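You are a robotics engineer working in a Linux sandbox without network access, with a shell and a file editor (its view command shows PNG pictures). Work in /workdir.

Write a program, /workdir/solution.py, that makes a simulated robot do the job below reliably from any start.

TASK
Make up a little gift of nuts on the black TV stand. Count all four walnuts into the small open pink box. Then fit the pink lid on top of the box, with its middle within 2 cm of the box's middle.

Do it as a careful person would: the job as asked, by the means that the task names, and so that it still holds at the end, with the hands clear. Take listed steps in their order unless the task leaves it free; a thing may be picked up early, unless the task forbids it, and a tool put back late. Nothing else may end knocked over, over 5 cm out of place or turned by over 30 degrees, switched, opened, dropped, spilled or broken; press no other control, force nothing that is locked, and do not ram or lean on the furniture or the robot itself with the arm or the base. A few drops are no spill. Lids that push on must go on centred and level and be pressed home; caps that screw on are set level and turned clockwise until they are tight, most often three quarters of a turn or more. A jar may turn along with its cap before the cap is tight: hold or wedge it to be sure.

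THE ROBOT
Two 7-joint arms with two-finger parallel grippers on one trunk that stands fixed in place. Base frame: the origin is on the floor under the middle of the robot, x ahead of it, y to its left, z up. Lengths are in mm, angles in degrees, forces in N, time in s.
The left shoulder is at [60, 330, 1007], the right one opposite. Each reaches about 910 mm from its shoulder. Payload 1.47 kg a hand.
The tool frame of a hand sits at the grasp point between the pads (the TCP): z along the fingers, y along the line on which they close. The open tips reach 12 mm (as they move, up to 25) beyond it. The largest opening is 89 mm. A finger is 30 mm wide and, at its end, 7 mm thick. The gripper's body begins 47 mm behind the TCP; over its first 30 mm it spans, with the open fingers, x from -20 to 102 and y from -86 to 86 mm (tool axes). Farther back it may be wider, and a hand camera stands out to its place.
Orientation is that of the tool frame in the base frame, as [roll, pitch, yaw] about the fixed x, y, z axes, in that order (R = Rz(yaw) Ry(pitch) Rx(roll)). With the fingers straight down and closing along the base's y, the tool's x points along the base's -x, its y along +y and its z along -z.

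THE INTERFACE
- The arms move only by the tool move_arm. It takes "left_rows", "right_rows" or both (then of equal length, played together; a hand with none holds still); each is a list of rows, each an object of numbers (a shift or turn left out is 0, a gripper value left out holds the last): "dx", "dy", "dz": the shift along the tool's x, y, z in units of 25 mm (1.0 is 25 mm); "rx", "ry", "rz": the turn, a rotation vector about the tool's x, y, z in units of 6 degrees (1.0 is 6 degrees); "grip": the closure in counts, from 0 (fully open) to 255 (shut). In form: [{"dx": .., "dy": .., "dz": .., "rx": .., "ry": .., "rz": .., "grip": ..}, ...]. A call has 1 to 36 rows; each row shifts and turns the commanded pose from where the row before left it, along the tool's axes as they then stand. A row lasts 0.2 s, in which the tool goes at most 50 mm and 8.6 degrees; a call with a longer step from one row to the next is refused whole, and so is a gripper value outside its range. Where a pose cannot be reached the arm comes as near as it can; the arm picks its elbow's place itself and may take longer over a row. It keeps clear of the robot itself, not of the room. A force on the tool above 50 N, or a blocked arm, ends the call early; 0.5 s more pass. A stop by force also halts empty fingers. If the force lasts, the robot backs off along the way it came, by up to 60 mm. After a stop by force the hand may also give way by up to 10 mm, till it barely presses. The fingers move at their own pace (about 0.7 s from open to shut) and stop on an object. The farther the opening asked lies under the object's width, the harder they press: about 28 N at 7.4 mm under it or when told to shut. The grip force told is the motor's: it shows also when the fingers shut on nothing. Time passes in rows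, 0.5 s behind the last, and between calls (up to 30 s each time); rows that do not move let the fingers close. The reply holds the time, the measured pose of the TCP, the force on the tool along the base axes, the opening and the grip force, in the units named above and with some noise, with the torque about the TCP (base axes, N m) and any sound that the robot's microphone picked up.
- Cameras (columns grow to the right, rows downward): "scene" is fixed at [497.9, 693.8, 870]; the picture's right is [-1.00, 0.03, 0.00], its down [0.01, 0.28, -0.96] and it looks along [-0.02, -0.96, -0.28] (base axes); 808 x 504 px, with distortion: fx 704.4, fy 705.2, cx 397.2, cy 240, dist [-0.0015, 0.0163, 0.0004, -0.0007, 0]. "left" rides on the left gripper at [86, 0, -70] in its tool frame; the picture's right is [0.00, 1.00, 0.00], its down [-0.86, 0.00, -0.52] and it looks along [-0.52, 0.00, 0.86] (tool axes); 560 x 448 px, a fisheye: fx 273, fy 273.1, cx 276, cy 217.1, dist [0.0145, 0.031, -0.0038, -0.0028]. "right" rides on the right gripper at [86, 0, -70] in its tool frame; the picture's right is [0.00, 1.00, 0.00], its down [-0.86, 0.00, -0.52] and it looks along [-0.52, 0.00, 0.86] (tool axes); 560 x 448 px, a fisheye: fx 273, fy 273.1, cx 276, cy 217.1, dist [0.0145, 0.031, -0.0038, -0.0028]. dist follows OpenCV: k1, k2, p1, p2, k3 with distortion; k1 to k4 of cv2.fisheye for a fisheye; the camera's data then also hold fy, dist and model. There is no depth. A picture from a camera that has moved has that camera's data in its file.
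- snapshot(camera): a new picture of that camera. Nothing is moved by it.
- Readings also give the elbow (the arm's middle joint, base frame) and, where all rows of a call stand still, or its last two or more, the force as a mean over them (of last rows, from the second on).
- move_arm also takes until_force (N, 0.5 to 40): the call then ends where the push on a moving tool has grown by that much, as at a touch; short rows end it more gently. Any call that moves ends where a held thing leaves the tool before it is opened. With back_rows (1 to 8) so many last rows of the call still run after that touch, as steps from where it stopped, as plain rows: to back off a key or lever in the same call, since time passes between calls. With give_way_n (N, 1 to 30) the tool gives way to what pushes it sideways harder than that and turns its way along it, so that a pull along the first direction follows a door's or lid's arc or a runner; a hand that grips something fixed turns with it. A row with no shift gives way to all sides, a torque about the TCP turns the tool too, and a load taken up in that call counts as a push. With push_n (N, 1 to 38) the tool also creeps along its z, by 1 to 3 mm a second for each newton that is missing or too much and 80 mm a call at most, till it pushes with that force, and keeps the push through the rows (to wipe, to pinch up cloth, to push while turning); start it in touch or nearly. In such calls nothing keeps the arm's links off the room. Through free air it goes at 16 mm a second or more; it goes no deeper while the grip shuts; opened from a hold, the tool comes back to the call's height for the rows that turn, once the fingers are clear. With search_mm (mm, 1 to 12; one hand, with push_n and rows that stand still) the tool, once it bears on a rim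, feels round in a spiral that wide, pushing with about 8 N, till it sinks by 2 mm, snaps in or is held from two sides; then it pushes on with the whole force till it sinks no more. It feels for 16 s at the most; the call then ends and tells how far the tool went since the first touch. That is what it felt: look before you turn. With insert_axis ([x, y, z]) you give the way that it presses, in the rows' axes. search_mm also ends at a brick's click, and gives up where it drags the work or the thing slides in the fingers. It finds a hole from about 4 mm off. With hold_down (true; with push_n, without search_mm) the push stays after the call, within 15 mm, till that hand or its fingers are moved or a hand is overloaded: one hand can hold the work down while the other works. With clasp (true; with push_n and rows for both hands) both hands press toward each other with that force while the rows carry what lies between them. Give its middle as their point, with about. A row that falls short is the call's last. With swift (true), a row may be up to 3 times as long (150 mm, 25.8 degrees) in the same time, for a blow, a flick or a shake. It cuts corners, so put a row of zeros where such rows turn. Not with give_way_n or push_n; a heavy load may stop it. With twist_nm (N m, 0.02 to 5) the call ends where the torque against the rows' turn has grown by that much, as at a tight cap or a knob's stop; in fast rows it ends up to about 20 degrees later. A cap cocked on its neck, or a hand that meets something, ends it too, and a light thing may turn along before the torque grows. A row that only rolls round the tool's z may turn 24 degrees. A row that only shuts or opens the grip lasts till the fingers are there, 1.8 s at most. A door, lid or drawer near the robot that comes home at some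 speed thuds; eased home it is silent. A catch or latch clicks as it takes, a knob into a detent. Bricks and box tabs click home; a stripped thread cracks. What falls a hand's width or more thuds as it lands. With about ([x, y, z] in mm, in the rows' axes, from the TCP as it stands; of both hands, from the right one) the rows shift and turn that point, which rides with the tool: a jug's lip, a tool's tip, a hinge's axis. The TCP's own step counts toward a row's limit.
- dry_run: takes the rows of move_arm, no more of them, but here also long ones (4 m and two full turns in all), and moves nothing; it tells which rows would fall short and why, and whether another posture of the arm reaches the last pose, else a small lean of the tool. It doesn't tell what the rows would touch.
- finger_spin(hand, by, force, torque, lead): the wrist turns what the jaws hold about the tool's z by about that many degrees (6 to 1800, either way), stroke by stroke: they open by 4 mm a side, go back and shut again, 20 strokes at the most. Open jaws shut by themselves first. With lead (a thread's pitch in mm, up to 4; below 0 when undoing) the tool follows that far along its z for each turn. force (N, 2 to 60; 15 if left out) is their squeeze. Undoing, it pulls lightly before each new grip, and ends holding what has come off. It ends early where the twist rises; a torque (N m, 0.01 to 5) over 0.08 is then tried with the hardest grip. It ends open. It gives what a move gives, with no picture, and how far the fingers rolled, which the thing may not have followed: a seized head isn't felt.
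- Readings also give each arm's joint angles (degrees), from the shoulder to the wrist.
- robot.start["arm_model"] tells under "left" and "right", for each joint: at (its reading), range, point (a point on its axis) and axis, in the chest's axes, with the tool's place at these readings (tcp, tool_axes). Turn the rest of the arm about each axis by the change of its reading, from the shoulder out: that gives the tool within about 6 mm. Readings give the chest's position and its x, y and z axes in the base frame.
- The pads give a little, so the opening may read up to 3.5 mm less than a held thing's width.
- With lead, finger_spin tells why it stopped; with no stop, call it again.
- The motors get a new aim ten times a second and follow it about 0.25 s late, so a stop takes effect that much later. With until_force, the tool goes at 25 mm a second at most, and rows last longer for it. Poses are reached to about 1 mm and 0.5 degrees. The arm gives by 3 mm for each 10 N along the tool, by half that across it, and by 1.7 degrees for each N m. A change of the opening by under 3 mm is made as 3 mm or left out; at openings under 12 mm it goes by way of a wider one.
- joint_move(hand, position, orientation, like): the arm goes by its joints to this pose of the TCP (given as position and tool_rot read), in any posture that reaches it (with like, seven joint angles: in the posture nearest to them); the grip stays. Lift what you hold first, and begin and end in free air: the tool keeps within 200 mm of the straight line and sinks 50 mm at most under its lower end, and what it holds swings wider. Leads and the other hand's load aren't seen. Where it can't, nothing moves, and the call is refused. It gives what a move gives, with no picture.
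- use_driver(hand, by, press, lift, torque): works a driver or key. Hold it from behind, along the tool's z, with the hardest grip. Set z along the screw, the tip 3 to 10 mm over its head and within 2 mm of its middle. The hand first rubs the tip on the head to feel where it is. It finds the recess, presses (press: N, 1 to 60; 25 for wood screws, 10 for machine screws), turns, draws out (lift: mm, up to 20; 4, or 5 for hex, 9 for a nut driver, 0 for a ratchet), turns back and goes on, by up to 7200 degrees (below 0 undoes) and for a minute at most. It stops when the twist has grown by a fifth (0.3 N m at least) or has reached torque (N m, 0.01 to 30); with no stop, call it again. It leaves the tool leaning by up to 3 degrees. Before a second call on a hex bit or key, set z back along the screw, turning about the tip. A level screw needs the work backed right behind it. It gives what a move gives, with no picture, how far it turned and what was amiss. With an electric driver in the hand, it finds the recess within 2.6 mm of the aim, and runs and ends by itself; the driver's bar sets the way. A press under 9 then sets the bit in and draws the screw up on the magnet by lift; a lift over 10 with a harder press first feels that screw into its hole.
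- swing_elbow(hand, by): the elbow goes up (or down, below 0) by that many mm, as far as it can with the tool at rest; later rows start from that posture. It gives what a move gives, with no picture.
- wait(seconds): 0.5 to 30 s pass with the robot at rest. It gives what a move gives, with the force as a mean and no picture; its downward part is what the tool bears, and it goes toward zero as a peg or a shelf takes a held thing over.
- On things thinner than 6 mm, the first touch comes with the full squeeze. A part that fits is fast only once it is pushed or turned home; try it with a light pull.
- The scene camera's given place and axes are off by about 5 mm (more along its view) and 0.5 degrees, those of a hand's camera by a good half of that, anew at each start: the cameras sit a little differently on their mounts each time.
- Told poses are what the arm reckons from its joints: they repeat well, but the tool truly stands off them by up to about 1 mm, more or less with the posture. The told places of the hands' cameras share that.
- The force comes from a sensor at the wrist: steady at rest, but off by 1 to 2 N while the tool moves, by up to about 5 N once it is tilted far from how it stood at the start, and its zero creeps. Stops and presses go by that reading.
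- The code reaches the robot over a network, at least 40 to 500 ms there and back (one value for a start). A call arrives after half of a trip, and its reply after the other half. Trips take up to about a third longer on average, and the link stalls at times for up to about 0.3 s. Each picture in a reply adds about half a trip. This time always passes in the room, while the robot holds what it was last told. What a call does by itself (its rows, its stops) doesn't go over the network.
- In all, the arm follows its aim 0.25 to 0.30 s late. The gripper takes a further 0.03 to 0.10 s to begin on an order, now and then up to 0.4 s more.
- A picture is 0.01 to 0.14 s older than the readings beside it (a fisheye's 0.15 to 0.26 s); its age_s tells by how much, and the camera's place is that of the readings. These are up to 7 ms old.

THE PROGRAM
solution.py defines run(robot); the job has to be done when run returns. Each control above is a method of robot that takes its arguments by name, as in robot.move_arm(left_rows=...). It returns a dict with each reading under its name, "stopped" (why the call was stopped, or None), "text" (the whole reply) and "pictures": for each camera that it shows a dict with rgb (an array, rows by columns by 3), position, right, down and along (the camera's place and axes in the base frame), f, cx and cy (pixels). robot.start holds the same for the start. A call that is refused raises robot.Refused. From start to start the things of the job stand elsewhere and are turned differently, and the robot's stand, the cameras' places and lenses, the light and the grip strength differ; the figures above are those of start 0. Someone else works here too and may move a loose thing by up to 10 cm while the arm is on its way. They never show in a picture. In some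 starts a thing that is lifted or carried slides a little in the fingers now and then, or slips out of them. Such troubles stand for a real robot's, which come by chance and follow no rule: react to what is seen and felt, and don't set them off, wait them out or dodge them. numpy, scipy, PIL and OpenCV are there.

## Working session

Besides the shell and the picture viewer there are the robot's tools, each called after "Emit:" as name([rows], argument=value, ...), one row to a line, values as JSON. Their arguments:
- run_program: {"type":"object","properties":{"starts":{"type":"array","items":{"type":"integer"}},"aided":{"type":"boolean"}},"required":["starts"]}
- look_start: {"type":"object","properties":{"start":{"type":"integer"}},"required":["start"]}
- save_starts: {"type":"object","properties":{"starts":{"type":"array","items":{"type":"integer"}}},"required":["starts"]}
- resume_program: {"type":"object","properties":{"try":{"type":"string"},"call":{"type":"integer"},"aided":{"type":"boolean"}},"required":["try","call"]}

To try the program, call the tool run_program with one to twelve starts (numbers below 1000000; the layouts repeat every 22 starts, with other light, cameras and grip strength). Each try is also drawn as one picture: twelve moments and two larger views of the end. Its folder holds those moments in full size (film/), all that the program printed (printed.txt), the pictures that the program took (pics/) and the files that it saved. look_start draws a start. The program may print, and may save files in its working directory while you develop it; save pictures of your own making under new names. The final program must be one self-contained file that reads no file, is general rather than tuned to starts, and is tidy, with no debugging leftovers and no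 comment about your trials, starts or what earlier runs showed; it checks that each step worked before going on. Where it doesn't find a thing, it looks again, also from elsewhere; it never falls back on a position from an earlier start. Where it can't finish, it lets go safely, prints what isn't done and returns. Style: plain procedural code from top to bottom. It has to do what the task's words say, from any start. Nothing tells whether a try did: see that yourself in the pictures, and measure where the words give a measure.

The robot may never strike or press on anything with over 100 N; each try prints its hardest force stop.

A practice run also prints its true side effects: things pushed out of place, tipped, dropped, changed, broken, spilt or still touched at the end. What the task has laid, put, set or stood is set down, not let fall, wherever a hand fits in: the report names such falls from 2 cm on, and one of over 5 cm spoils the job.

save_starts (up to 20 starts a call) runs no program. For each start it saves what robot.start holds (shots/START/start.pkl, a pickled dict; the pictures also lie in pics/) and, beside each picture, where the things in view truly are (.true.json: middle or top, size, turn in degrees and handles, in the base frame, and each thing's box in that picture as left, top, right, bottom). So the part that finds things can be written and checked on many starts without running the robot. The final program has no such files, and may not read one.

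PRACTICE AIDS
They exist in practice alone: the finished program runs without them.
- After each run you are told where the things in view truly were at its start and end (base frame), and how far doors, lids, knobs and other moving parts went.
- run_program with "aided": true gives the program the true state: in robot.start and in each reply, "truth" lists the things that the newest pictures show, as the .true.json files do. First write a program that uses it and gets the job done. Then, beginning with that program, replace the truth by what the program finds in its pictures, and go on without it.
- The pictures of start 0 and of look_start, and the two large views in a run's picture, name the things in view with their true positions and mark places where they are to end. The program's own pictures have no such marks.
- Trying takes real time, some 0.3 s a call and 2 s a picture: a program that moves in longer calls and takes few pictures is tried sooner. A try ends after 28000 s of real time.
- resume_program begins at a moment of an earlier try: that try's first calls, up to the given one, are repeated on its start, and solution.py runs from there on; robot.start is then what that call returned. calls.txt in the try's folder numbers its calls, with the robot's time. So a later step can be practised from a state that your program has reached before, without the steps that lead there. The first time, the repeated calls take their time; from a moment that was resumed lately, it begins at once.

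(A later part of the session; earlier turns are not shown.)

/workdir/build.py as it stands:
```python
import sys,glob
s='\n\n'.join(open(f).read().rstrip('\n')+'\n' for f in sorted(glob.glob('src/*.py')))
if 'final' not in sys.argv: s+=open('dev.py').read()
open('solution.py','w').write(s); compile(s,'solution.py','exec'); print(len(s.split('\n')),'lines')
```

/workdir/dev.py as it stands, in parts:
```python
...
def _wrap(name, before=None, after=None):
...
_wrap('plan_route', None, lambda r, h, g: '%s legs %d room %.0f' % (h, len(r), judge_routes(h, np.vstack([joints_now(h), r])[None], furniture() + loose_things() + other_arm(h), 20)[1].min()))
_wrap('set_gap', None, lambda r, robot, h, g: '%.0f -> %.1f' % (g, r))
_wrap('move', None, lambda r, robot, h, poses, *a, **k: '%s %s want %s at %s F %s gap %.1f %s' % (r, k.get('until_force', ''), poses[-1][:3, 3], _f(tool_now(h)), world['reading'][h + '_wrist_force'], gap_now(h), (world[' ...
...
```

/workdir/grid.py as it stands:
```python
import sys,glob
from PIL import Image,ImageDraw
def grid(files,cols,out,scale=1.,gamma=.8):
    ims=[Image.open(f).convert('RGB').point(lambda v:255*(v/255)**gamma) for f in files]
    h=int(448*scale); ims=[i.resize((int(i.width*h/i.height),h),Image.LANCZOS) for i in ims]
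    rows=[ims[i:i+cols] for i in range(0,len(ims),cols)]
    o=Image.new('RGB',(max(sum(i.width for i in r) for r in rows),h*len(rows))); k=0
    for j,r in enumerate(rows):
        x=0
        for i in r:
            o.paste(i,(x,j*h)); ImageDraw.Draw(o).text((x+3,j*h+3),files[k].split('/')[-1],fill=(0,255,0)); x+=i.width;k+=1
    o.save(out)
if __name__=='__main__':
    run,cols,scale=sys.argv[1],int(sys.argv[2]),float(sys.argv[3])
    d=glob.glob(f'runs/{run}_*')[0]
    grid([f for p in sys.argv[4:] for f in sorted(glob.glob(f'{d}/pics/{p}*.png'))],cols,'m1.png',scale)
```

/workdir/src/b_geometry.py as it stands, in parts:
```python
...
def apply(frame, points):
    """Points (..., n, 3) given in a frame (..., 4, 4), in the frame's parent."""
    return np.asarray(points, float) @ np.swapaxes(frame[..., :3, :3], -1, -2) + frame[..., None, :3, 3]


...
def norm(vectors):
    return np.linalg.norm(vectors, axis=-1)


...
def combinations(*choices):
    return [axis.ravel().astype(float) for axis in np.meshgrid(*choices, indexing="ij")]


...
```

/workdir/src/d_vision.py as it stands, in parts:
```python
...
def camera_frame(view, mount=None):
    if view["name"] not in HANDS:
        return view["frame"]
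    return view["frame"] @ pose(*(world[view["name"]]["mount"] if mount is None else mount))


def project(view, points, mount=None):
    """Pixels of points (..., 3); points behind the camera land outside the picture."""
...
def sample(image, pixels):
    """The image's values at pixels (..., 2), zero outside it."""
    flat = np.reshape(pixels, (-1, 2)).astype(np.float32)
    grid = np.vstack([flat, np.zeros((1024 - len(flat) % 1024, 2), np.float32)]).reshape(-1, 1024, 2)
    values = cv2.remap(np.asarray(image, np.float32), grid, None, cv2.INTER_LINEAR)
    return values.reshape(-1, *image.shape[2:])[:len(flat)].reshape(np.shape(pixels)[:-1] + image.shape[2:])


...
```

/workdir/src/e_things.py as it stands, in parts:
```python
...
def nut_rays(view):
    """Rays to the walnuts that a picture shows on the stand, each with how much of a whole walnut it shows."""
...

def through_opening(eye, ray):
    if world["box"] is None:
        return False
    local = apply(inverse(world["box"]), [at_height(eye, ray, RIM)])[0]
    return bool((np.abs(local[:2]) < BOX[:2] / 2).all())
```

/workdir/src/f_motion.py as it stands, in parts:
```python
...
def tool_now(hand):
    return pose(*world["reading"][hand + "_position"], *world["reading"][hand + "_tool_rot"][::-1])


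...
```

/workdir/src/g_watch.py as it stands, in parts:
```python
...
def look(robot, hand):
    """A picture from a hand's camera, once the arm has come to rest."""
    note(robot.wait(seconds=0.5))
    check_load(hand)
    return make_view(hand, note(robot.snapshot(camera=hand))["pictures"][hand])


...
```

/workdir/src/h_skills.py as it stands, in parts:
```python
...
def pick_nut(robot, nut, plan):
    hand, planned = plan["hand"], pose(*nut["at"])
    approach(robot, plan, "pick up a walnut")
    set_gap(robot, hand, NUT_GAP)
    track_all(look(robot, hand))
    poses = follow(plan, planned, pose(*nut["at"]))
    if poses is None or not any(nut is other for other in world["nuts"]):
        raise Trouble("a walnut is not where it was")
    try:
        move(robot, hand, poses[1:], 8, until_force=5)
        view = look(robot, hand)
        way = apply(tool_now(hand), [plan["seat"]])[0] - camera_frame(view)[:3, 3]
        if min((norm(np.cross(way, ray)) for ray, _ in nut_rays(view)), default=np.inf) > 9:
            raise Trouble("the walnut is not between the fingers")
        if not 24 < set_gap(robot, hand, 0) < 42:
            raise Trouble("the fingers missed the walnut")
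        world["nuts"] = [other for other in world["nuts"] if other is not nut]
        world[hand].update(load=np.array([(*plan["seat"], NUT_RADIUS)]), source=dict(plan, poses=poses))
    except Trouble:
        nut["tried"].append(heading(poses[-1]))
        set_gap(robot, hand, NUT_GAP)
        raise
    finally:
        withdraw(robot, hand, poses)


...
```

```bash
cd /workdir && cut -c1-230 runs/009_start11/log.txt | head -150
```

```text
   0.0   = track_nuts [506.5 -23.8 487. ]d[-6.5  3.2  0. ] [539.6 -75.4 487. ]d[-4.4  2.6  0. ] [573.3 -10.8 487. ]d[-6.7  3.2 -0. ] [597.  -84.8 487. ]d[-11.    0.2   0. ] inbox 0 
   0.0   = track_nuts [509.8 -24.7 487. ]d[-3.2  2.3 -0. ] [541.7 -75.3 487. ]d[-2.3  2.7 -0. ] [576.6 -11.4 487. ]d[-3.4  2.6 -0. ] [597.  -84.8 487. ]d[-11.    0.2   0. ] inbox 0 
   0.0 = get_bearings stand (487.7 -34.4 0.0 | y20.5 p0.0 r0.0) bowl [ 708. -160.    0.] ball [ 586.5 -199.1  491. ] box (521.8 129.9 460.0 | y17.4 p0.0 r0.0) lid (459.8 239.4 460.0 | y12.6 p0.0 r0.0) tray (558.3 -37.0 460.0 | y12
   0.0 > shift_next_nut 
   0.0     > calibrate left
   0.0       > approach have a look left cost 9 end (488.0 142.2 606.3 | y-20.0 p-30.0 r180.0)
   0.0         = plan_route right legs 4 room 10 
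  12.1         = set_gap 89 -> 88.7 
  12.1         = plan_route left legs 4 room 53 
  19.7       = look #0 (488.2 142.1 606.5 | y-19.9 p-30.0 r179.7) 
  19.7       = track box True (525.1 126.9 460.0 | y16.8 p0.0 r0.0) TRUE [523.0, 127.0, 498.0] y-163.0 t0 
  19.7       = track lid True (461.7 240.1 460.0 | y14.6 p-0.0 r-0.0) TRUE [460.0, 237.0, 468.0] y-166.0 t0 
  19.7       > approach have a look left cost 16 end (516.5 112.1 611.4 | y-120.0 p0.0 r180.0)
  19.7         = plan_route left legs 1 room 33 
  23.7       = look #1 (516.8 112.0 611.3 | y-119.9 p-0.2 r180.0) 
  23.7       = track box True (522.7 127.2 460.0 | y16.8 p0.0 r-0.0) TRUE [523.0, 127.0, 498.0] y-163.0 t0 
  23.7       = track lid True (456.9 245.8 460.0 | y14.0 p-0.0 r-0.0) TRUE [460.0, 237.0, 468.0] y-166.0 t0 
  23.7       > approach have a look left cost 20 end (509.7 138.1 611.4 | y140.0 p0.0 r180.0)
  23.7         = plan_route left legs 1 room 30 
  30.3       = look #2 (509.3 137.9 611.8 | y139.7 p-0.2 r180.0) 
  30.3       = track box True (522.4 128.2 460.0 | y16.7 p0.0 r0.0) TRUE [523.0, 127.0, 498.0] y-163.0 t0 
  30.3       = track lid True (458.6 239.5 460.0 | y14.3 p-0.0 r0.0) TRUE [460.0, 237.0, 468.0] y-166.0 t0 
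  30.3   = calibrate mount [-0.82, 3.47, -1.2, -0.03, 0.15, 0.18] box (522.9 127.8 460.0 | y16.9 p0.0 r0.0)  TRUE [523.0, 127.0, 498.0] y-163.0 t0 [1.3s]
  30.3 > shift_next_nut 
  30.3     > survey left
  30.3       > approach have a look left cost 5 end (529.9 -26.9 673.3 | y-40.0 p-30.0 r180.0)
  30.3         = plan_route left legs 4 room 29 
  40.3       = look #3 (530.2 -26.8 673.3 | y-40.1 p-30.2 r-179.9) 
  40.3       = track box True (523.0 127.8 460.0 | y18.4 p0.0 r0.0) TRUE [523.0, 127.0, 498.0] y-163.0 t0 
  40.3       = track lid False (458.6 239.5 460.0 | y14.3 p-0.0 r0.0) TRUE [460.0, 237.0, 468.0] y-166.0 t0 
  40.3       = track_nuts [511.1 -28.2 487. ]d[-1.9 -1.2 -0. ] [544.3 -78.  487. ]d[ 0.3 -0.  -0. ] [579.8 -14.2 487. ]d[-0.2 -0.2 -0. ] [606.7 -83.3 487. ]d[-1.3  1.7 -0. ] inbox 0 
  40.3       > approach have a look left cost 17 end (528.8 -105.8 665.5 | y-120.0 p0.0 r180.0)
  40.3         = plan_route left legs 1 room 29 
  43.9       = look #4 (528.9 -105.4 665.8 | y-120.2 p-0.1 r179.9) 
  43.9       = track box True (522.2 128.6 460.0 | y17.1 p0.0 r0.0) TRUE [523.0, 127.0, 498.0] y-163.0 t0 
  43.9       = track lid False (458.6 239.5 460.0 | y14.3 p-0.0 r0.0) TRUE [460.0, 237.0, 468.0] y-166.0 t0 
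  43.9       = track_nuts [511.4 -27.9 487. ]d[-1.6 -0.9  0. ] [543.9 -77.6 487. ]d[-0.1  0.4 -0. ] [579.4 -14.  486.9]d[-0.6 -0.  -0.1] [607.2 -84.1 486.9]d[-0.8  0.9 -0.1] inbox 0 
  43.9   = survey bowl [ 712. -164.    0.]  TRUE [712.0, -164.0, 537.0] y-69.0 t0 tray (560.3 -41.0 460.0 | y120.0 p0.0 r0.0)  TRUE [562.0, -39.0, 466.0] y-61.0 t0 nuts [511.4 -27.9 487. ]d[-1.6 -0.9  0. ] [543.9 -77.6 487. ]d[-0.
  43.9 > shift_next_nut 
  43.9   > pick_nut [511.4 -27.9 487. ] seat [-0.   0.  16.4] left cost 2 end (511.6 -26.5 503.4 | y-100.0 p-5.0 r180.0)
  43.9     > approach pick up a walnut left cost 2 end (511.6 -26.5 503.4 | y-100.0 p-5.0 r180.0)
  43.9       = plan_route left legs 4 room 30 
  51.4     = set_gap 52 -> 52.0 
  52.5     = look #5 (512.6 -19.5 593.2 | y-100.1 p-5.2 r-179.9) 
  52.5     = track box True (522.7 128.7 460.0 | y16.6 p0.0 r0.0) TRUE [523.0, 127.0, 498.0] y-163.0 t0 
  52.5     = track lid False (458.6 239.5 460.0 | y14.3 p-0.0 r0.0) TRUE [460.0, 237.0, 468.0] y-166.0 t0 
  52.5     = track_nuts [512.1 -27.6 487.1]d[-0.9 -0.6  0.1] [544.  -77.7 487. ]d[0.  0.3 0. ] [579.3 -14.  486.9]d[-0.7  0.  -0.1] [607.3 -84.3 487. ]d[-0.7  0.7 -0. ] inbox 0 
  56.9     = move False 5 want [512.4 -26.2 503.4] at (512.8 -26.8 503.9 | y-100.0 p-4.6 r179.7) F [0.1, -0.1, -0.1] gap 52.0  
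  58.0     = look #6 (512.4 -26.5 503.7 | y-100.0 p-4.6 r179.7) 
  59.4     = set_gap 0 -> 32.3 
  61.4     = move False  want [513.5 -19.8 593.1] at (512.3 -18.3 592.4 | y-100.1 p-5.2 r-180.0) F [0.1, -0.2, -0.4] gap 32.3  
  61.4   > box_nut left
  61.4     > approach put a walnut into the box left cost 5 end (519.3 140.2 514.4 | y-73.4 p0.0 r180.0)
  61.4       = plan_route left legs 4 room 18 
  67.4     = look #7 (519.3 140.3 590.1 | y-73.1 p-0.1 r180.0) 
  67.4     = track box True (522.8 128.5 460.0 | y16.9 p0.0 r0.0) TRUE [523.0, 127.0, 498.0] y-163.0 t0 
  73.6     = move False 3 want [519.3 140.  514.4] at (519.8 140.4 515.4 | y-73.1 p-0.1 r180.0) F [0.0, 0.2, 0.1] gap 32.3  
  74.7     = look #8 (519.7 140.4 515.6 | y-73.1 p-0.1 r180.0) 
  74.7     = track box True (522.6 129.0 460.0 | y17.2 p0.0 r-0.0) TRUE [523.0, 127.0, 498.0] y-163.0 t0 
  75.8     = set_gap 38 -> 38.4 
  77.8     = move False  want [519.3 140.  590.4] at (518.7 139.8 590.4 | y-73.1 p0.3 r-179.7) F [0.1, 0.2, -0.1] gap 38.4  
  78.9   = look #9 (518.8 139.5 590.3 | y-73.1 p0.3 r-179.8) 
  78.9   = track box True (523.4 128.7 460.0 | y16.8 p0.0 r-0.0) TRUE [524.0, 128.0, 498.0] y-163.0 t0 
  78.9   = track lid True (460.1 237.3 460.0 | y14.4 p-0.0 r0.0) TRUE [460.0, 237.0, 468.0] y-166.0 t0 
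  78.9   = track_nuts [544.  -77.7 487. ]d[0.  0.3 0. ] [579.3 -14.  486.9]d[-0.7  0.  -0.1] [607.3 -84.3 487. ]d[-0.7  0.7 -0. ] inbox 1 
  78.9 > shift_next_nut 
  78.9   > pick_nut [579.3 -14.  486.9] seat [ 0.  -0.  16.4] left cost 11 end (575.1 -14.0 502.8 | y180.0 p15.0 r180.0)
  78.9     > approach pick up a walnut left cost 11 end (575.1 -14.0 502.8 | y180.0 p15.0 r180.0)
  78.9       = plan_route left legs 4 room 26 
  86.6     = set_gap 52 -> 52.4 
  87.7     = look #10 (555.7 -13.9 590.2 | y180.0 p14.9 r180.0) 
  87.7     = track box True (524.3 129.6 460.0 | y16.8 p0.0 r-0.0) TRUE [524.0, 128.0, 498.0] y-163.0 t0 
  87.7     = track lid False (460.1 237.3 460.0 | y14.4 p-0.0 r0.0) TRUE [460.0, 237.0, 468.0] y-166.0 t0 
  87.7     = track_nuts [544.4 -78.  487.5]d[ 0.4 -0.   0.5] [579.4 -13.9 487. ]d[-0.6  0.1 -0. ] [607.5 -83.9 486.9]d[-0.5  1.1 -0.1] inbox 0 
  92.1     = move False 5 want [575.2 -13.9 502.8] at (574.5 -13.9 502.7 | y-179.9 p14.9 r-180.0) F [-0.3, 0.4, -0.3] gap 52.4  
  93.1     = look #11 (574.9 -14.0 502.7 | y-179.9 p14.9 r-180.0) 
  94.5     = set_gap 0 -> 33.3 
  96.7     = move False  want [555.8 -13.9 590.3] at (555.8 -13.9 590.3 | y180.0 p14.9 r180.0) F [0.1, 0.2, -0.1] gap 33.3  
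  96.7   > box_nut left
  96.7     > approach put a walnut into the box left cost 6 end (527.8 118.1 514.4 | y-73.2 p-0.0 r180.0)
  96.7       = plan_route left legs 4 room 18 
 103.2     = look #12 (527.7 118.7 590.4 | y-73.3 p0.0 r-179.8) 
 103.2     = track box True (523.4 128.6 460.0 | y16.9 p0.0 r-0.0) TRUE [524.0, 128.0, 498.0] y-163.0 t0 
 109.4     = move False 3 want [526.9 117.2 514.4] at (526.9 116.9 515.5 | y-72.8 p0.2 r179.8) F [0.0, -0.3, 0.0] gap 33.3  
 110.5     = look #13 (526.8 116.9 515.6 | y-72.8 p0.2 r179.8) 
 110.5     = track box True (523.5 129.2 460.0 | y16.3 p0.0 r-0.0) TRUE [524.0, 128.0, 498.0] y-163.0 t0 
 111.7     = set_gap 39 -> 38.8 
 113.7     = move False  want [526.9 117.2 590.4] at (526.8 116.8 590.4 | y-73.3 p0.0 r-179.9) F [-0.1, 0.1, 0.0] gap 38.8  
 114.8   = look #14 (527.2 116.8 590.3 | y-73.3 p0.0 r-179.9) 
 114.8   = track box True (523.5 129.1 460.0 | y16.3 p0.0 r-0.0) TRUE [524.0, 128.0, 498.0] y-163.0 t0 
 114.8   = track lid True (460.1 237.3 460.0 | y14.3 p0.0 r0.0) TRUE [460.0, 237.0, 468.0] y-166.0 t0 
 114.8   = track_nuts [544.4 -78.  487.5]d[-0.6 -0.   0.5] [607.5 -83.9 486.9]d[-0.5  1.1 -0.1] inbox 1 
 114.8 > shift_next_nut 
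 114.8   > pick_nut [544.4 -78.  487.5] seat [ 2.4 -0.  16.4] left cost 12 end (540.0 -79.7 503.3 | y-160.0 p25.0 r-180.0)
 114.8     > approach pick up a walnut left cost 12 end (540.0 -79.7 503.3 | y-160.0 p25.0 r-180.0)
 114.8       = plan_route left legs 4 room 23 
 122.2     = set_gap 52 -> 52.0 
 123.3     = look #15 (509.9 -90.9 586.6 | y-160.2 p24.9 r180.0) 
 123.3     = track box True (524.2 131.1 460.0 | y16.1 p0.0 r-0.0) TRUE [524.0, 128.0, 498.0] y-163.0 t0 
 123.3     = track lid False (460.1 237.3 460.0 | y14.3 p0.0 r0.0) TRUE [460.0, 237.0, 468.0] y-166.0 t0 
 123.3     = track_nuts [544.6 -77.8 487.7]d[-0.4  0.2  0.7] [607.4 -83.8 486.9]d[-0.6  1.2 -0.1] inbox 0 
 127.9     = move False 5 want [540.2 -79.5 503.6] at (540.8 -78.3 502.8 | y-159.7 p24.9 r179.9) F [0.1, 0.1, 0.0] gap 52.0  
 129.0     = look #16 (541.0 -78.7 503.6 | y-159.7 p24.9 r-180.0) 
 130.3     = set_gap 0 -> 29.6 
 132.3     = move False  want [510.4 -90.3 586.6] at (509.7 -90.7 586.7 | y-160.0 p25.2 r179.9) F [-0.1, 0.3, -0.4] gap 29.6  
 132.3   > box_nut left
 132.3     > approach put a walnut into the box left cost 8 end (525.3 135.6 514.4 | y-43.9 p-0.0 r180.0)
 132.3       = plan_route left legs 4 room 18 
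 138.6     = look #17 (525.1 135.7 590.6 | y-44.0 p-0.1 r-179.8) 
 138.6     = track box True (523.5 128.4 460.0 | y16.7 p0.0 r-0.0) TRUE [524.0, 128.0, 498.0] y-163.0 t0 
 144.3     = move True 3 want [524.5 132.9 514.4] at (524.2 133.3 525.3 | y-43.2 p0.1 r179.8) F [0.1, -0.5, 0.6] gap 29.6 stopped in row 25 (left hand): the force on the tool changed by as much as was asked; the  
 145.1     = move False  want [524.2 133.3 526.8] at (524.2 133.1 526.0 | y-43.2 p0.1 r179.9) F [0.1, -0.2, 0.1] gap 29.6  
 146.2     = look #18 (524.2 133.0 526.0 | y-43.2 p0.1 r179.8) 
 146.2     = track box True (523.6 128.8 460.0 | y16.7 p0.0 r-0.0) TRUE [524.0, 128.0, 498.0] y-163.0 t0 
 147.4     = set_gap 36 -> 35.4 
 149.2     = move False  want [524.5 132.9 590.4] at (524.0 133.3 590.7 | y-43.2 p0.1 r179.9) F [-0.1, -0.3, 0.2] gap 35.4  
 150.3   = look #19 (524.2 132.9 590.7 | y-43.2 p0.1 r179.9) 
 150.3   = track box True (523.7 128.4 460.0 | y16.7 p0.0 r-0.0) TRUE [524.0, 128.0, 498.0] y-163.0 t0 
 150.3   = track lid True (460.4 236.9 460.0 | y14.1 p0.0 r0.0) TRUE [460.0, 237.0, 468.0] y-166.0 t0 
 150.3   = track_nuts [607.4 -83.8 486.9]d[-0.6  1.2 -0.1] inbox 1 
 150.3 > shift_next_nut 
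 150.3   > pick_nut [607.4 -83.8 486.9] seat [ 5.6 -0.  16.4] left cost 53 end (602.7 -78.1 502.6 | y130.0 p44.0 r180.0)
 150.3     > approach pick up a walnut left cost 53 end (602.7 -78.1 502.6 | y130.0 p44.0 r180.0)
 150.3       = plan_route left legs 4 room 16 
 159.1     = set_gap 52 -> 52.4 
 160.2     = look #20 (569.3 -37.9 571.8 | y130.2 p44.2 r-179.8) 
 160.2     = track box False (523.7 128.4 460.0 | y16.7 p0.0 r-0.0) TRUE [524.0, 128.0, 498.0] y-163.0 t0 
 160.2     = track lid False (460.4 236.9 460.0 | y14.1 p0.0 r0.0) TRUE [460.0, 237.0, 468.0] y-166.0 t0 
 160.2     = track_nuts [607.8 -83.7 487.1]d[-0.2  1.3  0.1] inbox 0 
 164.4     = move False 5 want [603.1 -78.  502.7] at (602.0 -77.4 502.7 | y129.8 p43.9 r179.6) F [-0.4, 0.0, -0.4] gap 52.4  
 165.5     = look #21 (602.0 -77.4 502.7 | y129.8 p43.9 r179.6) 
 166.4     = set_gap 52 -> 52.4 
 168.4     = move False  want [569.6 -38.1 571.7] at (569.9 -38.2 571.3 | y130.4 p43.9 r-179.5) F [-0.2, -0.1, -0.5] gap 52.4  
 168.4   ! pick_nut Trouble('the walnut is not between the fingers')
 168.4 ! shift_next_nut Trouble('the walnut is not between the fingers')
 168.4 PRINT Setback: the walnut is not between the fingers.
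 168.4 > shift_next_nut 
 168.4   > pick_nut [607.8 -83.7 487.1] seat [ 5.6 -0.  16.4] left cost 59 end (600.9 -81.1 502.7 | y160.0 p44.0 r180.0)
 168.4     > approach pick up a walnut left cost 59 end (600.9 -81.1 502.7 | y160.0 p44.0 r180.0)
 168.4       = plan_route left legs 4 room 15 
 180.1     = set_gap 52 -> 52.4 
 181.2     = look #22 (551.4 -63.2 571.7 | y160.1 p44.0 r179.8) 
 181.2     = track box False (523.7 128.4 460.0 | y16.7 p0.0 r-0.0) TRUE [524.0, 128.0, 498.0] y-163.0 t0 
 181.2     = track lid False (460.4 236.9 460.0 | y14.1 p0.0 r0.0) TRUE [460.0, 237.0, 468.0] y-166.0 t0 
 181.2     = track_nuts [607.9 -83.5 487.3]d[-0.1  1.5  0.3] inbox 0 
 185.5     = move False 5 want [600.9 -81.  503. ] at (601.2 -81.7 503.3 | y160.1 p44.0 r-179.6) F [-0.2, -0.2, -0.6] gap 52.4  
 186.6     = look #23 (601.1 -81.9 503.2 | y160.0 p44.0 r-179.6) 
 187.5     = set_gap 52 -> 52.4 
 189.7     = move False  want [552.  -63.2 571.9] at (551.5 -62.8 571.7 | y160.0 p43.9 r179.7) F [-0.1, 0.0, -0.3] gap 52.4  
 189.7   ! pick_nut Trouble('the walnut is not between the fingers')
```

View /workdir/runs/009_start11/film.png

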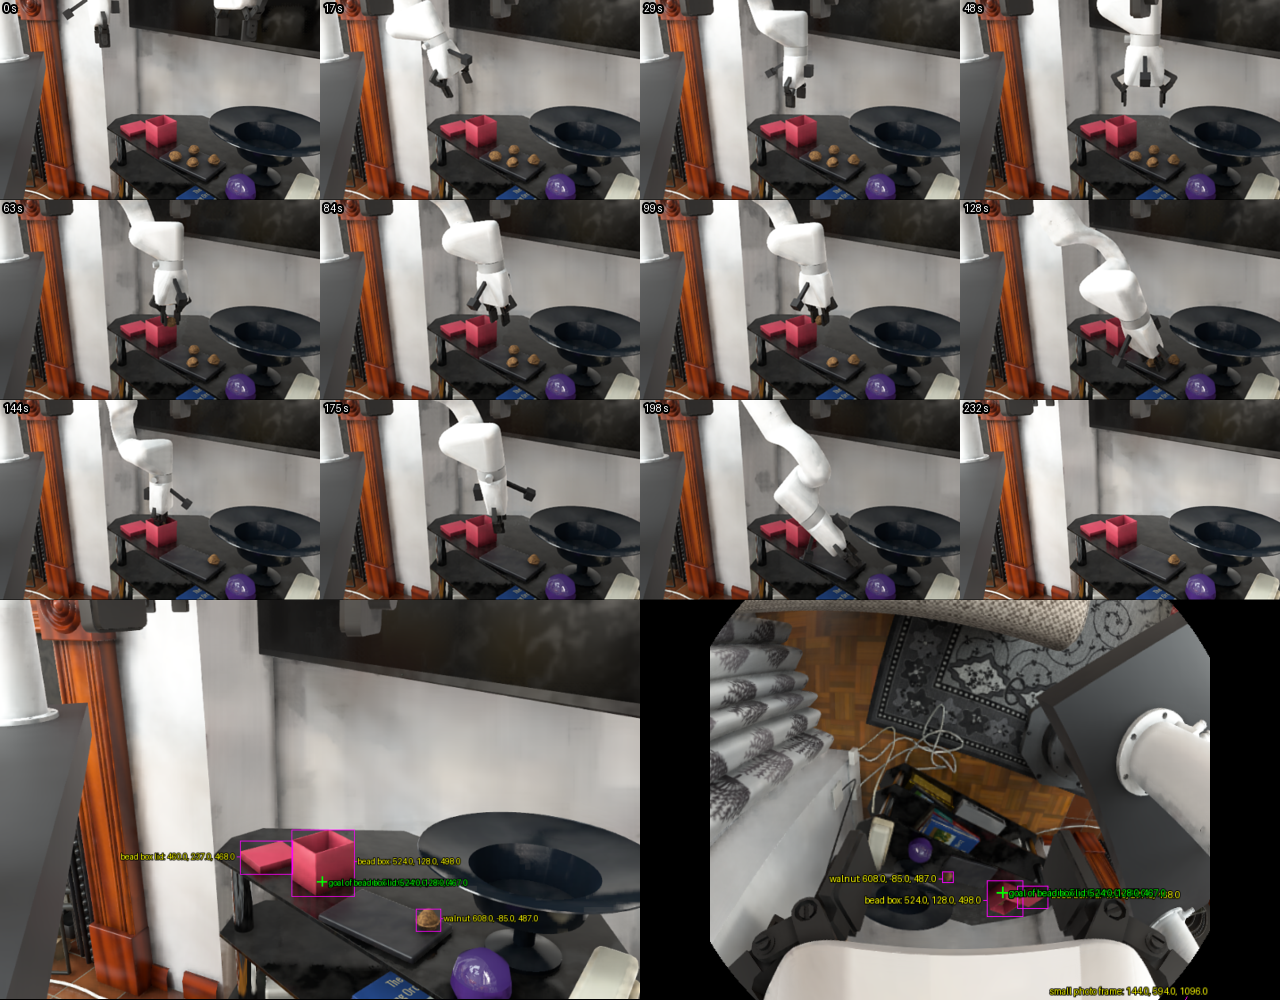

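```bash
cd /workdir && cat > sheet.py <<'E'
import sys,glob
from grid import grid
run=sys.argv[1]; cols=int(sys.argv[2]); sc=float(sys.argv[3])
d=glob.glob(f'runs/{run}*')[0]
fs=[f for f in sorted(glob.glob(d+'/pics/*.png'),key=lambda f:int(f.split('/')[-1].split('_')[0])) if not f.split('/')[-1].startswith('000')]
idx=[]
for a in sys.argv[4:]:
    idx+=list(range(int(a.split('-')[0]),int(a.split('-')[1])+1)) if '-' in a else [int(a)]
grid([fs[i] for i in idx if i<len(fs)],cols,'m1.png',sc)
E
python sheet.py 009 4 0.85 0 3 5 6 7 8 9 14 18 19 20 21
```

```text
(no output)
```

View /workdir/m1.png

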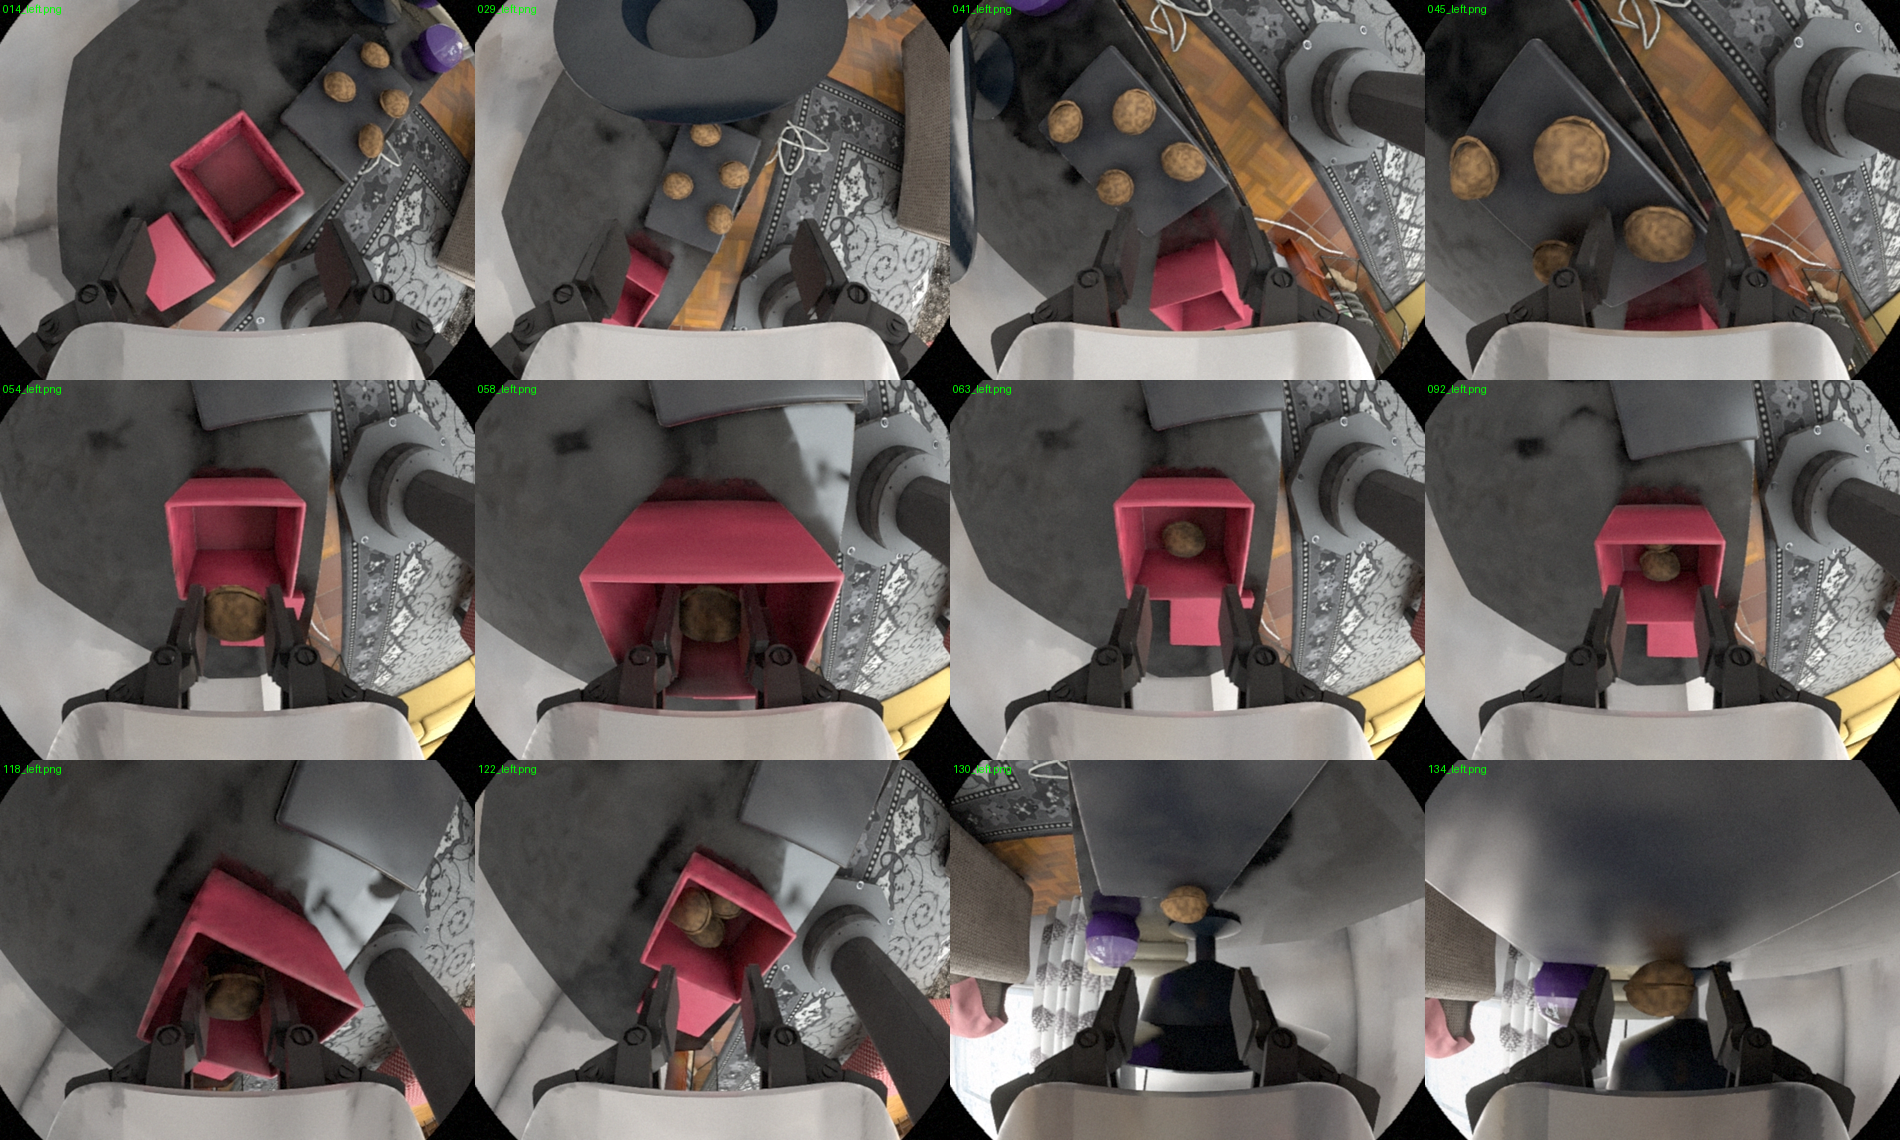

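```bash
cd /workdir && cat > ed.py <<'E'
def sub(f,a,b,n=1):
    f=f if '/' in f or f.endswith('.py') else [x for x in __import__('glob').glob('src/'+f+'_*.py')][0]
    s=open(f).read(); assert s.count(a)>=1,(f,a); open(f,'w').write(s.replace(a,b) if n==0 else s.replace(a,b,n))
E
python - <<'E'
from ed import sub
sub('h','''        view = look(robot, hand)
        way = apply(tool_now(hand), [plan["seat"]])[0] - camera_frame(view)[:3, 3]
        if min((norm(np.cross(way, ray)) for ray, _ in nut_rays(view)), default=np.inf) > 9:
''','''        if nut_share(look(robot, hand), plan["seat"]) < 0.6:
''')
sub('e','''def through_opening(''','''def nut_share(view, seat):
    """How much of the place between the fingertips shows a walnut's colour."""
    x, y = combinations(np.linspace(-8, 8, 7), np.linspace(-8, 8, 7))
    points = apply(view["tool"], [seat]) + np.stack([x, y], 1) @ view["frame"][:3, :2].T
    return sample(view["tan"], project(view, points)).mean()


def through_opening(''')
sub('dev.py',"_wrap('set_gap'","_wrap('nut_share', None, lambda r, *a: '%.2f' % r)\n_wrap('set_gap'")
E
python build.py
```

```text
1722 lines
```

Emit:
run_program(starts=[11,0,2,3], aided=true)

```text
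start 11: the program ran to its end; ended at 535 s after 426 calls; force stops 0; side effects: none; picture: runs/010_start11/film.png
truly, at the start (base frame, mm): walnut middle [608.0, -85.0, 487.0], turned -135.0 degrees; bead box middle [523.0, 127.0, 498.0], turned -163.0 degrees; walnut middle [544.0, -78.0, 487.0], turned -135.0 degrees; walnut middle [580.0, -14.0, 487.0], turned -135.0 degrees; walnut middle [513.0, -27.0, 487.0], turned -37.0 degrees; bead box lid middle [460.0, 237.0, 468.0], turned -166.0 degrees; pedestal bowl middle [712.0, -164.0, 537.0], turned -69.0 degrees; glass paperweight middle [604.0, -222.0, 491.0], turned -69.0 degrees; old telephone handset middle [693.0, -310.0, 504.0], turned -57.0 degrees; tablet case middle [562.0, -39.0, 466.0], turned -61.0 degrees; slim telephone middle [693.0, -310.0, 475.0], turned -57.0 degrees
truly, at the end (base frame, mm): walnut middle [611.0, -82.0, 487.0], turned -129.0 degrees; bead box middle [523.0, 127.0, 498.0], turned -163.0 degrees; bead box lid middle [460.0, 237.0, 468.0], turned -166.0 degrees; small photo frame middle [144.0, 594.0, 1096.0], turned -45.0 degrees
Setback: the walnut does not go into the box.
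Setback: the walnut does not go into the box.
Setback: the walnut does not go into the box.
Setback: the walnut does not go into the box.
Not done: 3 of 4 walnuts are in the box, and the lid is not fitted.

start 0: the program ran to its end; ended at 456 s after 323 calls; force stops 0; side effects: none; picture: runs/010_start0/film.png
truly, at the start (base frame, mm): walnut middle [470.0, -290.0, 487.0], turned 180.0 degrees; bead box middle [569.0, -20.0, 498.0], turned 153.0 degrees; walnut middle [430.0, -240.0, 487.0], turned 180.0 degrees; walnut middle [500.0, -220.0, 487.0], turned 180.0 degrees; walnut middle [470.0, -170.0, 487.0], turned 180.0 degrees; bead box lid middle [707.0, 25.0, 468.0], turned 36.0 degrees; glass paperweight middle [370.0, -384.0, 491.0], turned -114.0 degrees; pedestal bowl middle [487.0, -420.0, 537.0], turned -114.0 degrees; tablet case middle [470.0, -226.0, 466.0], turned -106.0 degrees
truly, at the end (base frame, mm): walnut middle [470.0, -290.0, 487.0], turned 180.0 degrees; bead box middle [569.0, -20.0, 498.0], turned 153.0 degrees; walnut middle [430.0, -240.0, 487.0], turned 180.0 degrees; walnut middle [500.0, -220.0, 487.0], turned 180.0 degrees; walnut middle [471.0, -171.0, 487.0], turned 174.0 degrees; bead box lid middle [707.0, 25.0, 468.0], turned 36.0 degrees; keepsake plaque middle [577.0, 648.0, 1094.0], turned -94.0 degrees; old telephone handset middle [370.0, -510.0, 504.0], turned -102.0 degrees; pedestal bowl middle [487.0, -420.0, 537.0], turned -114.0 degrees; glass paperweight middle [370.0, -384.0, 491.0], turned -114.0 degrees
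Setback: the walnut does not go into the box.
Setback: the walnut does not go into the box.
Setback: the walnut does not go into the box.
Setback: the walnut does not go into the box.
Not done: 0 of 4 walnuts are in the box, and the lid is not fitted.

start 2: the program ran to its end; ended at 529 s after 302 calls; force stops 0; side effects: none; picture: runs/010_start2/film.png
truly, at the start (base frame, mm): walnut middle [679.0, -155.0, 487.0], turned -135.0 degrees; bead box middle [733.0, 188.0, 498.0], turned 71.0 degrees; walnut middle [615.0, -148.0, 487.0], turned -135.0 degrees; walnut middle [630.0, -44.0, 487.0], turned -97.0 degrees; walnut middle [588.0, -105.0, 487.0], turned 37.0 degrees; bead box lid middle [620.0, 113.0, 468.0], turned -117.0 degrees; pedestal bowl middle [783.0, -235.0, 537.0], turned -69.0 degrees; glass paperweight middle [674.0, -292.0, 491.0], turned -69.0 degrees; tablet case middle [633.0, -110.0, 466.0], turned -61.0 degrees; old telephone handset middle [764.0, -381.0, 504.0], turned -57.0 degrees; slim telephone middle [764.0, -381.0, 475.0], turned -57.0 degrees
truly, at the end (base frame, mm): walnut middle [679.0, -156.0, 487.0], turned -135.0 degrees; bead box middle [732.0, 189.0, 498.0], turned 74.0 degrees; walnut middle [749.0, 185.0, 504.0], turned 77.0 degrees; walnut middle [739.0, 165.0, 479.0], turned 137.0 degrees; walnut middle [749.0, 206.0, 479.0], turned -140.0 degrees; bead box lid middle [620.0, 113.0, 468.0], turned -117.0 degrees
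truly, parts that move: disc tray slides from 0 (shut) to 135 (open) mm: 0 at the start, 0 to 0 on the way, 0 at the end
Setback: the box is not where it was.
Setback: the walnut does not go into the box.
Setback: the walnut does not go into the box.
Setback: the box is not where it was.
Setback: the box is not where it was.
Setback: the box is not where it was.
Setback: the box is not where it was.
Not done: 3 of 4 walnuts are in the box, and the lid is not fitted.

start 3: the program ran to its end; ended at 415 s after 223 calls; force stops 0; side effects: none; picture: runs/010_start3/film.png
truly, at the start (base frame, mm): walnut middle [643.0, -49.0, 487.0], turned -135.0 degrees; bead box middle [631.0, 212.0, 498.0], turned 88.0 degrees; walnut middle [580.0, -42.0, 487.0], turned -135.0 degrees; walnut middle [615.0, 21.0, 487.0], turned -135.0 degrees; walnut middle [559.0, 35.0, 487.0], turned -135.0 degrees; bead box lid middle [530.0, 321.0, 468.0], turned 73.0 degrees; glass paperweight middle [639.0, -186.0, 491.0], turned -69.0 degrees; tablet case middle [598.0, -4.0, 466.0], turned -61.0 degrees; pedestal bowl middle [747.0, -129.0, 537.0], turned -69.0 degrees; old telephone handset middle [729.0, -275.0, 504.0], turned -57.0 degrees; slim telephone middle [729.0, -275.0, 475.0], turned -57.0 degrees
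truly, at the end (base frame, mm): bead box middle [642.0, 212.0, 498.0], turned 88.0 degrees; bead box lid middle [643.0, 212.0, 532.0], turned 88.0 degrees
truly, parts that move: disc tray slides from 0 (shut) to 135 (open) mm: 0 at the start, 0 to 0 on the way, 0 at the end
Done: the walnuts are in the box and the lid is pressed home.
```

```bash
cd /workdir && for s in 11 0 2; do echo == $s; grep -n -m1 "does not go" runs/010_start$s/log.txt; done; awk '$1>160 && $1<200' runs/010_start11/log.txt | cut -c1-200 | head -40; echo; awk '$1>55 && $1<95' runs/010_start0/log.txt | cut -c1-200 | head -30; grep -n "Trouble\|track box F" runs/010_start2/log.txt | cut -c1-200 | head -30
```

```text
== 11
179: 233.0   ! box_nut Trouble('the walnut does not go into the box')
== 0
94: 124.7   ! box_nut Trouble('the walnut does not go into the box')
== 2
190: 280.7   ! box_nut Trouble('the walnut does not go into the box')
 161.0     = look #20 (569.0 -38.2 571.3 | y130.2 p44.3 r-179.9) 
 161.0     = track box False (522.0 128.0 460.0 | y17.0 p0.0 r-0.0) TRUE [523.0, 127.0, 498.0] y-163.0 t0 
 161.0     = track lid False (460.2 236.5 460.0 | y14.0 p-0.0 r0.0) TRUE [460.0, 237.0, 468.0] y-166.0 t0 
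 161.0     = track_nuts [607.7 -83.8 487.1]d[-0.3  1.2  0.1] inbox 0 
 165.3     = move False 5 want [602.9 -78.1 502.8] at (602.7 -77.6 503.3 | y130.1 p43.7 r179.9) F [-0.4, -0.1, -0.3] gap 52.4  
 166.3     = look #21 (602.3 -77.4 503.0 | y130.0 p43.6 r179.8) 
 166.3     = nut_share 1.00 
 168.2     = set_gap 0 -> 35.7 
 170.3     = move False  want [569.5 -38.2 571.8] at (569.0 -37.9 571.1 | y130.4 p44.1 r-179.8) F [-0.1, -0.2, -0.6] gap 35.7  
 170.3   > box_nut left
 170.3     > approach put a walnut into the box left cost 10 end (523.6 122.7 514.4 | y107.0 p0.0 r-180.0)
 170.3       = plan_route left legs 4 room 15 
 177.8     = look #22 (524.1 122.8 590.8 | y107.1 p0.2 r179.9) 
 177.8     = track box False (522.0 128.0 460.0 | y17.0 p0.0 r-0.0) TRUE [523.0, 127.0, 498.0] y-163.0 t0 
 177.8     > approach have a look left cost 3 end (504.9 98.4 656.3 | y60.0 p-30.0 r180.0)
 177.8       = plan_route left legs 4 room 19 
 183.7     = look #23 (504.9 98.1 656.7 | y59.9 p-30.0 r-179.8) 
 183.7     = track box True (522.7 128.4 460.0 | y17.0 p0.0 r-0.0) TRUE [523.0, 127.0, 498.0] y-163.0 t0 
 183.7     > approach put a walnut into the box left cost 8 end (524.3 123.1 514.4 | y107.0 p0.0 r-180.0)
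 183.7       = plan_route left legs 4 room 18 
 190.0     = look #24 (524.1 123.0 591.2 | y106.9 p0.2 r-179.9) 
 190.0     = track box False (522.7 128.4 460.0 | y17.0 p0.0 r-0.0) TRUE [523.0, 127.0, 498.0] y-163.0 t0 
 190.0     > approach have a look left cost 3 end (505.6 98.8 656.3 | y60.0 p-30.0 r180.0)
 190.0       = plan_route left legs 4 room 18 
 196.0     = look #25 (505.6 98.7 656.3 | y60.2 p-29.8 r179.8) 
 196.0     = track box True (522.3 128.7 460.0 | y16.8 p0.0 r-0.0) TRUE [523.0, 127.0, 498.0] y-163.0 t0 
 196.0     > approach put a walnut into the box left cost 8 end (523.9 123.3 514.4 | y106.8 p0.0 r-180.0)
 196.0       = plan_route left legs 4 room 18 

  56.4     = move False  want [ 468.  -162.7  593.1] at (467.8 -162.4 593.1 | y100.0 p5.1 r-179.8) F [0.6, -0.1, -0.6] gap 35.2  
  56.4   > box_nut left
  56.4     > approach put a walnut into the box left cost 3 end (563.5 -31.7 514.4 | y62.9 p0.0 r180.0)
  56.4       = plan_route left legs 1 room 18 
  60.1     = look #7 (563.0 -31.8 590.7 | y63.2 p-0.1 r179.8) 
  60.1     = track box False (569.0 -21.0 460.0 | y152.9 p0.0 r0.0) TRUE [569.0, -20.0, 498.0] y153.0 t0 
  60.1     > approach have a look left cost 3 end (542.8 -43.0 656.3 | y40.0 p-30.0 r180.0)
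  60.1       = plan_route left legs 4 room 19 
  67.1     = look #8 (542.8 -43.3 656.5 | y40.0 p-29.9 r-179.9) 
  67.1     = track box True (568.8 -20.3 460.0 | y153.3 p0.0 r0.0) TRUE [569.0, -20.0, 498.0] y153.0 t0 
  67.1     > approach put a walnut into the box left cost 3 end (563.4 -31.0 514.4 | y63.3 p0.0 r180.0)
  67.1       = plan_route left legs 4 room 18 
  74.4     = look #9 (563.6 -30.8 590.8 | y63.2 p0.1 r-179.9) 
  74.4     = track box False (568.8 -20.3 460.0 | y153.3 p0.0 r0.0) TRUE [569.0, -20.0, 498.0] y153.0 t0 
  74.4     > approach have a look left cost 3 end (542.6 -42.3 656.3 | y40.0 p-30.0 r180.0)
  74.4       = plan_route left legs 4 room 19 
  81.1     = look #10 (542.8 -42.4 655.9 | y40.2 p-29.9 r-179.9) 
  81.1     = track box True (568.9 -20.3 460.0 | y153.1 p0.0 r0.0) TRUE [569.0, -20.0, 498.0] y153.0 t0 
  81.1     > approach put a walnut into the box left cost 3 end (563.4 -31.0 514.4 | y63.1 p0.0 r180.0)
  81.1       = plan_route left legs 4 room 18 
  88.7     = look #11 (563.2 -31.3 590.4 | y63.2 p0.1 r180.0) 
  88.7     = track box False (568.9 -20.3 460.0 | y153.1 p0.0 r0.0) TRUE [569.0, -20.0, 498.0] y153.0 t0 
  88.7     > approach have a look left cost 3 end (542.6 -42.3 656.3 | y40.0 p-30.0 r180.0)
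  88.7       = plan_route left legs 4 room 18 
11:  24.6       = track box False (731.7 190.5 460.0 | y72.6 p0.0 r0.0) TRUE [733.0, 188.0, 498.0] y71.0 t0 
12:  24.6     ! calibrate Trouble('the box is not where it was')
13:  24.6 ! shift_next_nut Trouble('the box is not where it was')
76: 106.0     = track box False (732.5 186.9 460.0 | y70.3 p-0.0 r-0.0) TRUE [733.0, 188.0, 498.0] y71.0 t0 
97: 137.4     = track box False (732.0 189.7 460.0 | y72.8 p-0.0 r-0.0) TRUE [733.0, 190.0, 498.0] y73.0 t0 
112: 164.9     = track box False (732.1 189.8 460.0 | y72.6 p-0.0 r-0.0) TRUE [733.0, 190.0, 498.0] y73.0 t0 
117: 171.0     = track box False (732.1 189.8 460.0 | y72.6 p-0.0 r-0.0) TRUE [733.0, 190.0, 498.0] y73.0 t0 
132: 191.6   = track box False (731.9 189.5 460.0 | y72.8 p-0.0 r-0.0) TRUE [733.0, 190.0, 498.0] y73.0 t0 
141: 203.1     = track box False (731.9 189.5 460.0 | y72.8 p-0.0 r-0.0) TRUE [733.0, 190.0, 498.0] y73.0 t0 
153: 224.6     = track box False (731.9 189.5 460.0 | y72.8 p-0.0 r-0.0) TRUE [733.0, 190.0, 498.0] y73.0 t0 
164: 248.3     = track box False (732.5 189.9 460.0 | y72.6 p-0.0 r-0.0) TRUE [733.0, 190.0, 498.0] y73.0 t0 
169: 254.3     = track box False (732.5 189.9 460.0 | y72.6 p-0.0 r-0.0) TRUE [733.0, 190.0, 498.0] y73.0 t0 
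177: 268.3     = track box False (733.6 190.5 460.0 | y73.2 p-0.0 r-0.0) TRUE [733.0, 190.0, 498.0] y73.0 t0 
185: 276.8     = track box False (733.7 190.7 460.0 | y72.9 p-0.0 r-0.0) TRUE [733.0, 190.0, 498.0] y73.0 t0 
190: 280.7   ! box_nut Trouble('the walnut does not go into the box')
191: 280.7 ! shift_next_nut Trouble('the walnut does not go into the box')
201: 300.9 = track box False (733.6 190.5 460.0 | y73.0 p-0.0 r0.0) TRUE [733.0, 190.0, 498.0] y73.0 t0 
210: 307.1     = track box False (733.6 190.5 460.0 | y73.0 p-0.0 r0.0) TRUE [733.0, 190.0, 498.0] y73.0 t0 
222: 329.0     = track box False (733.6 190.5 460.0 | y73.0 p-0.0 r0.0) TRUE [733.0, 190.0, 498.0] y73.0 t0 
230: 343.5     = track box False (733.5 190.5 460.0 | y72.9 p-0.0 r0.0) TRUE [733.0, 190.0, 498.0] y73.0 t0 
238: 351.9     = track box False (733.9 190.5 460.0 | y73.1 p-0.0 r0.0) TRUE [733.0, 190.0, 498.0] y73.0 t0 
246: 360.2     = track box False (733.8 190.5 460.0 | y72.9 p-0.0 r0.0) TRUE [733.0, 190.0, 498.0] y73.0 t0 
254: 368.4     = track box False (733.5 190.6 460.0 | y73.0 p-0.0 r0.0) TRUE [733.0, 190.0, 498.0] y73.0 t0 
259: 372.2   ! box_nut Trouble('the walnut does not go into the box')
260: 372.2 ! shift_next_nut Trouble('the walnut does not go into the box')
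270: 392.8 = track box False (733.5 190.4 460.0 | y72.9 p-0.0 r0.0) TRUE [733.0, 190.0, 498.0] y73.0 t0 
279: 399.2     = track box False (733.5 190.4 460.0 | y72.9 p-0.0 r0.0) TRUE [733.0, 190.0, 498.0] y73.0 t0 
298: 433.5   = track box False (732.4 189.7 460.0 | y72.6 p-0.0 r0.0) TRUE [732.0, 189.0, 498.0] y74.0 t0 
308: 456.6       = track box False (732.4 189.7 460.0 | y72.6 p-0.0 r0.0) TRUE [732.0, 189.0, 498.0] y74.0 t0 
309: 456.6     ! calibrate Trouble('the box is not where it was')
```

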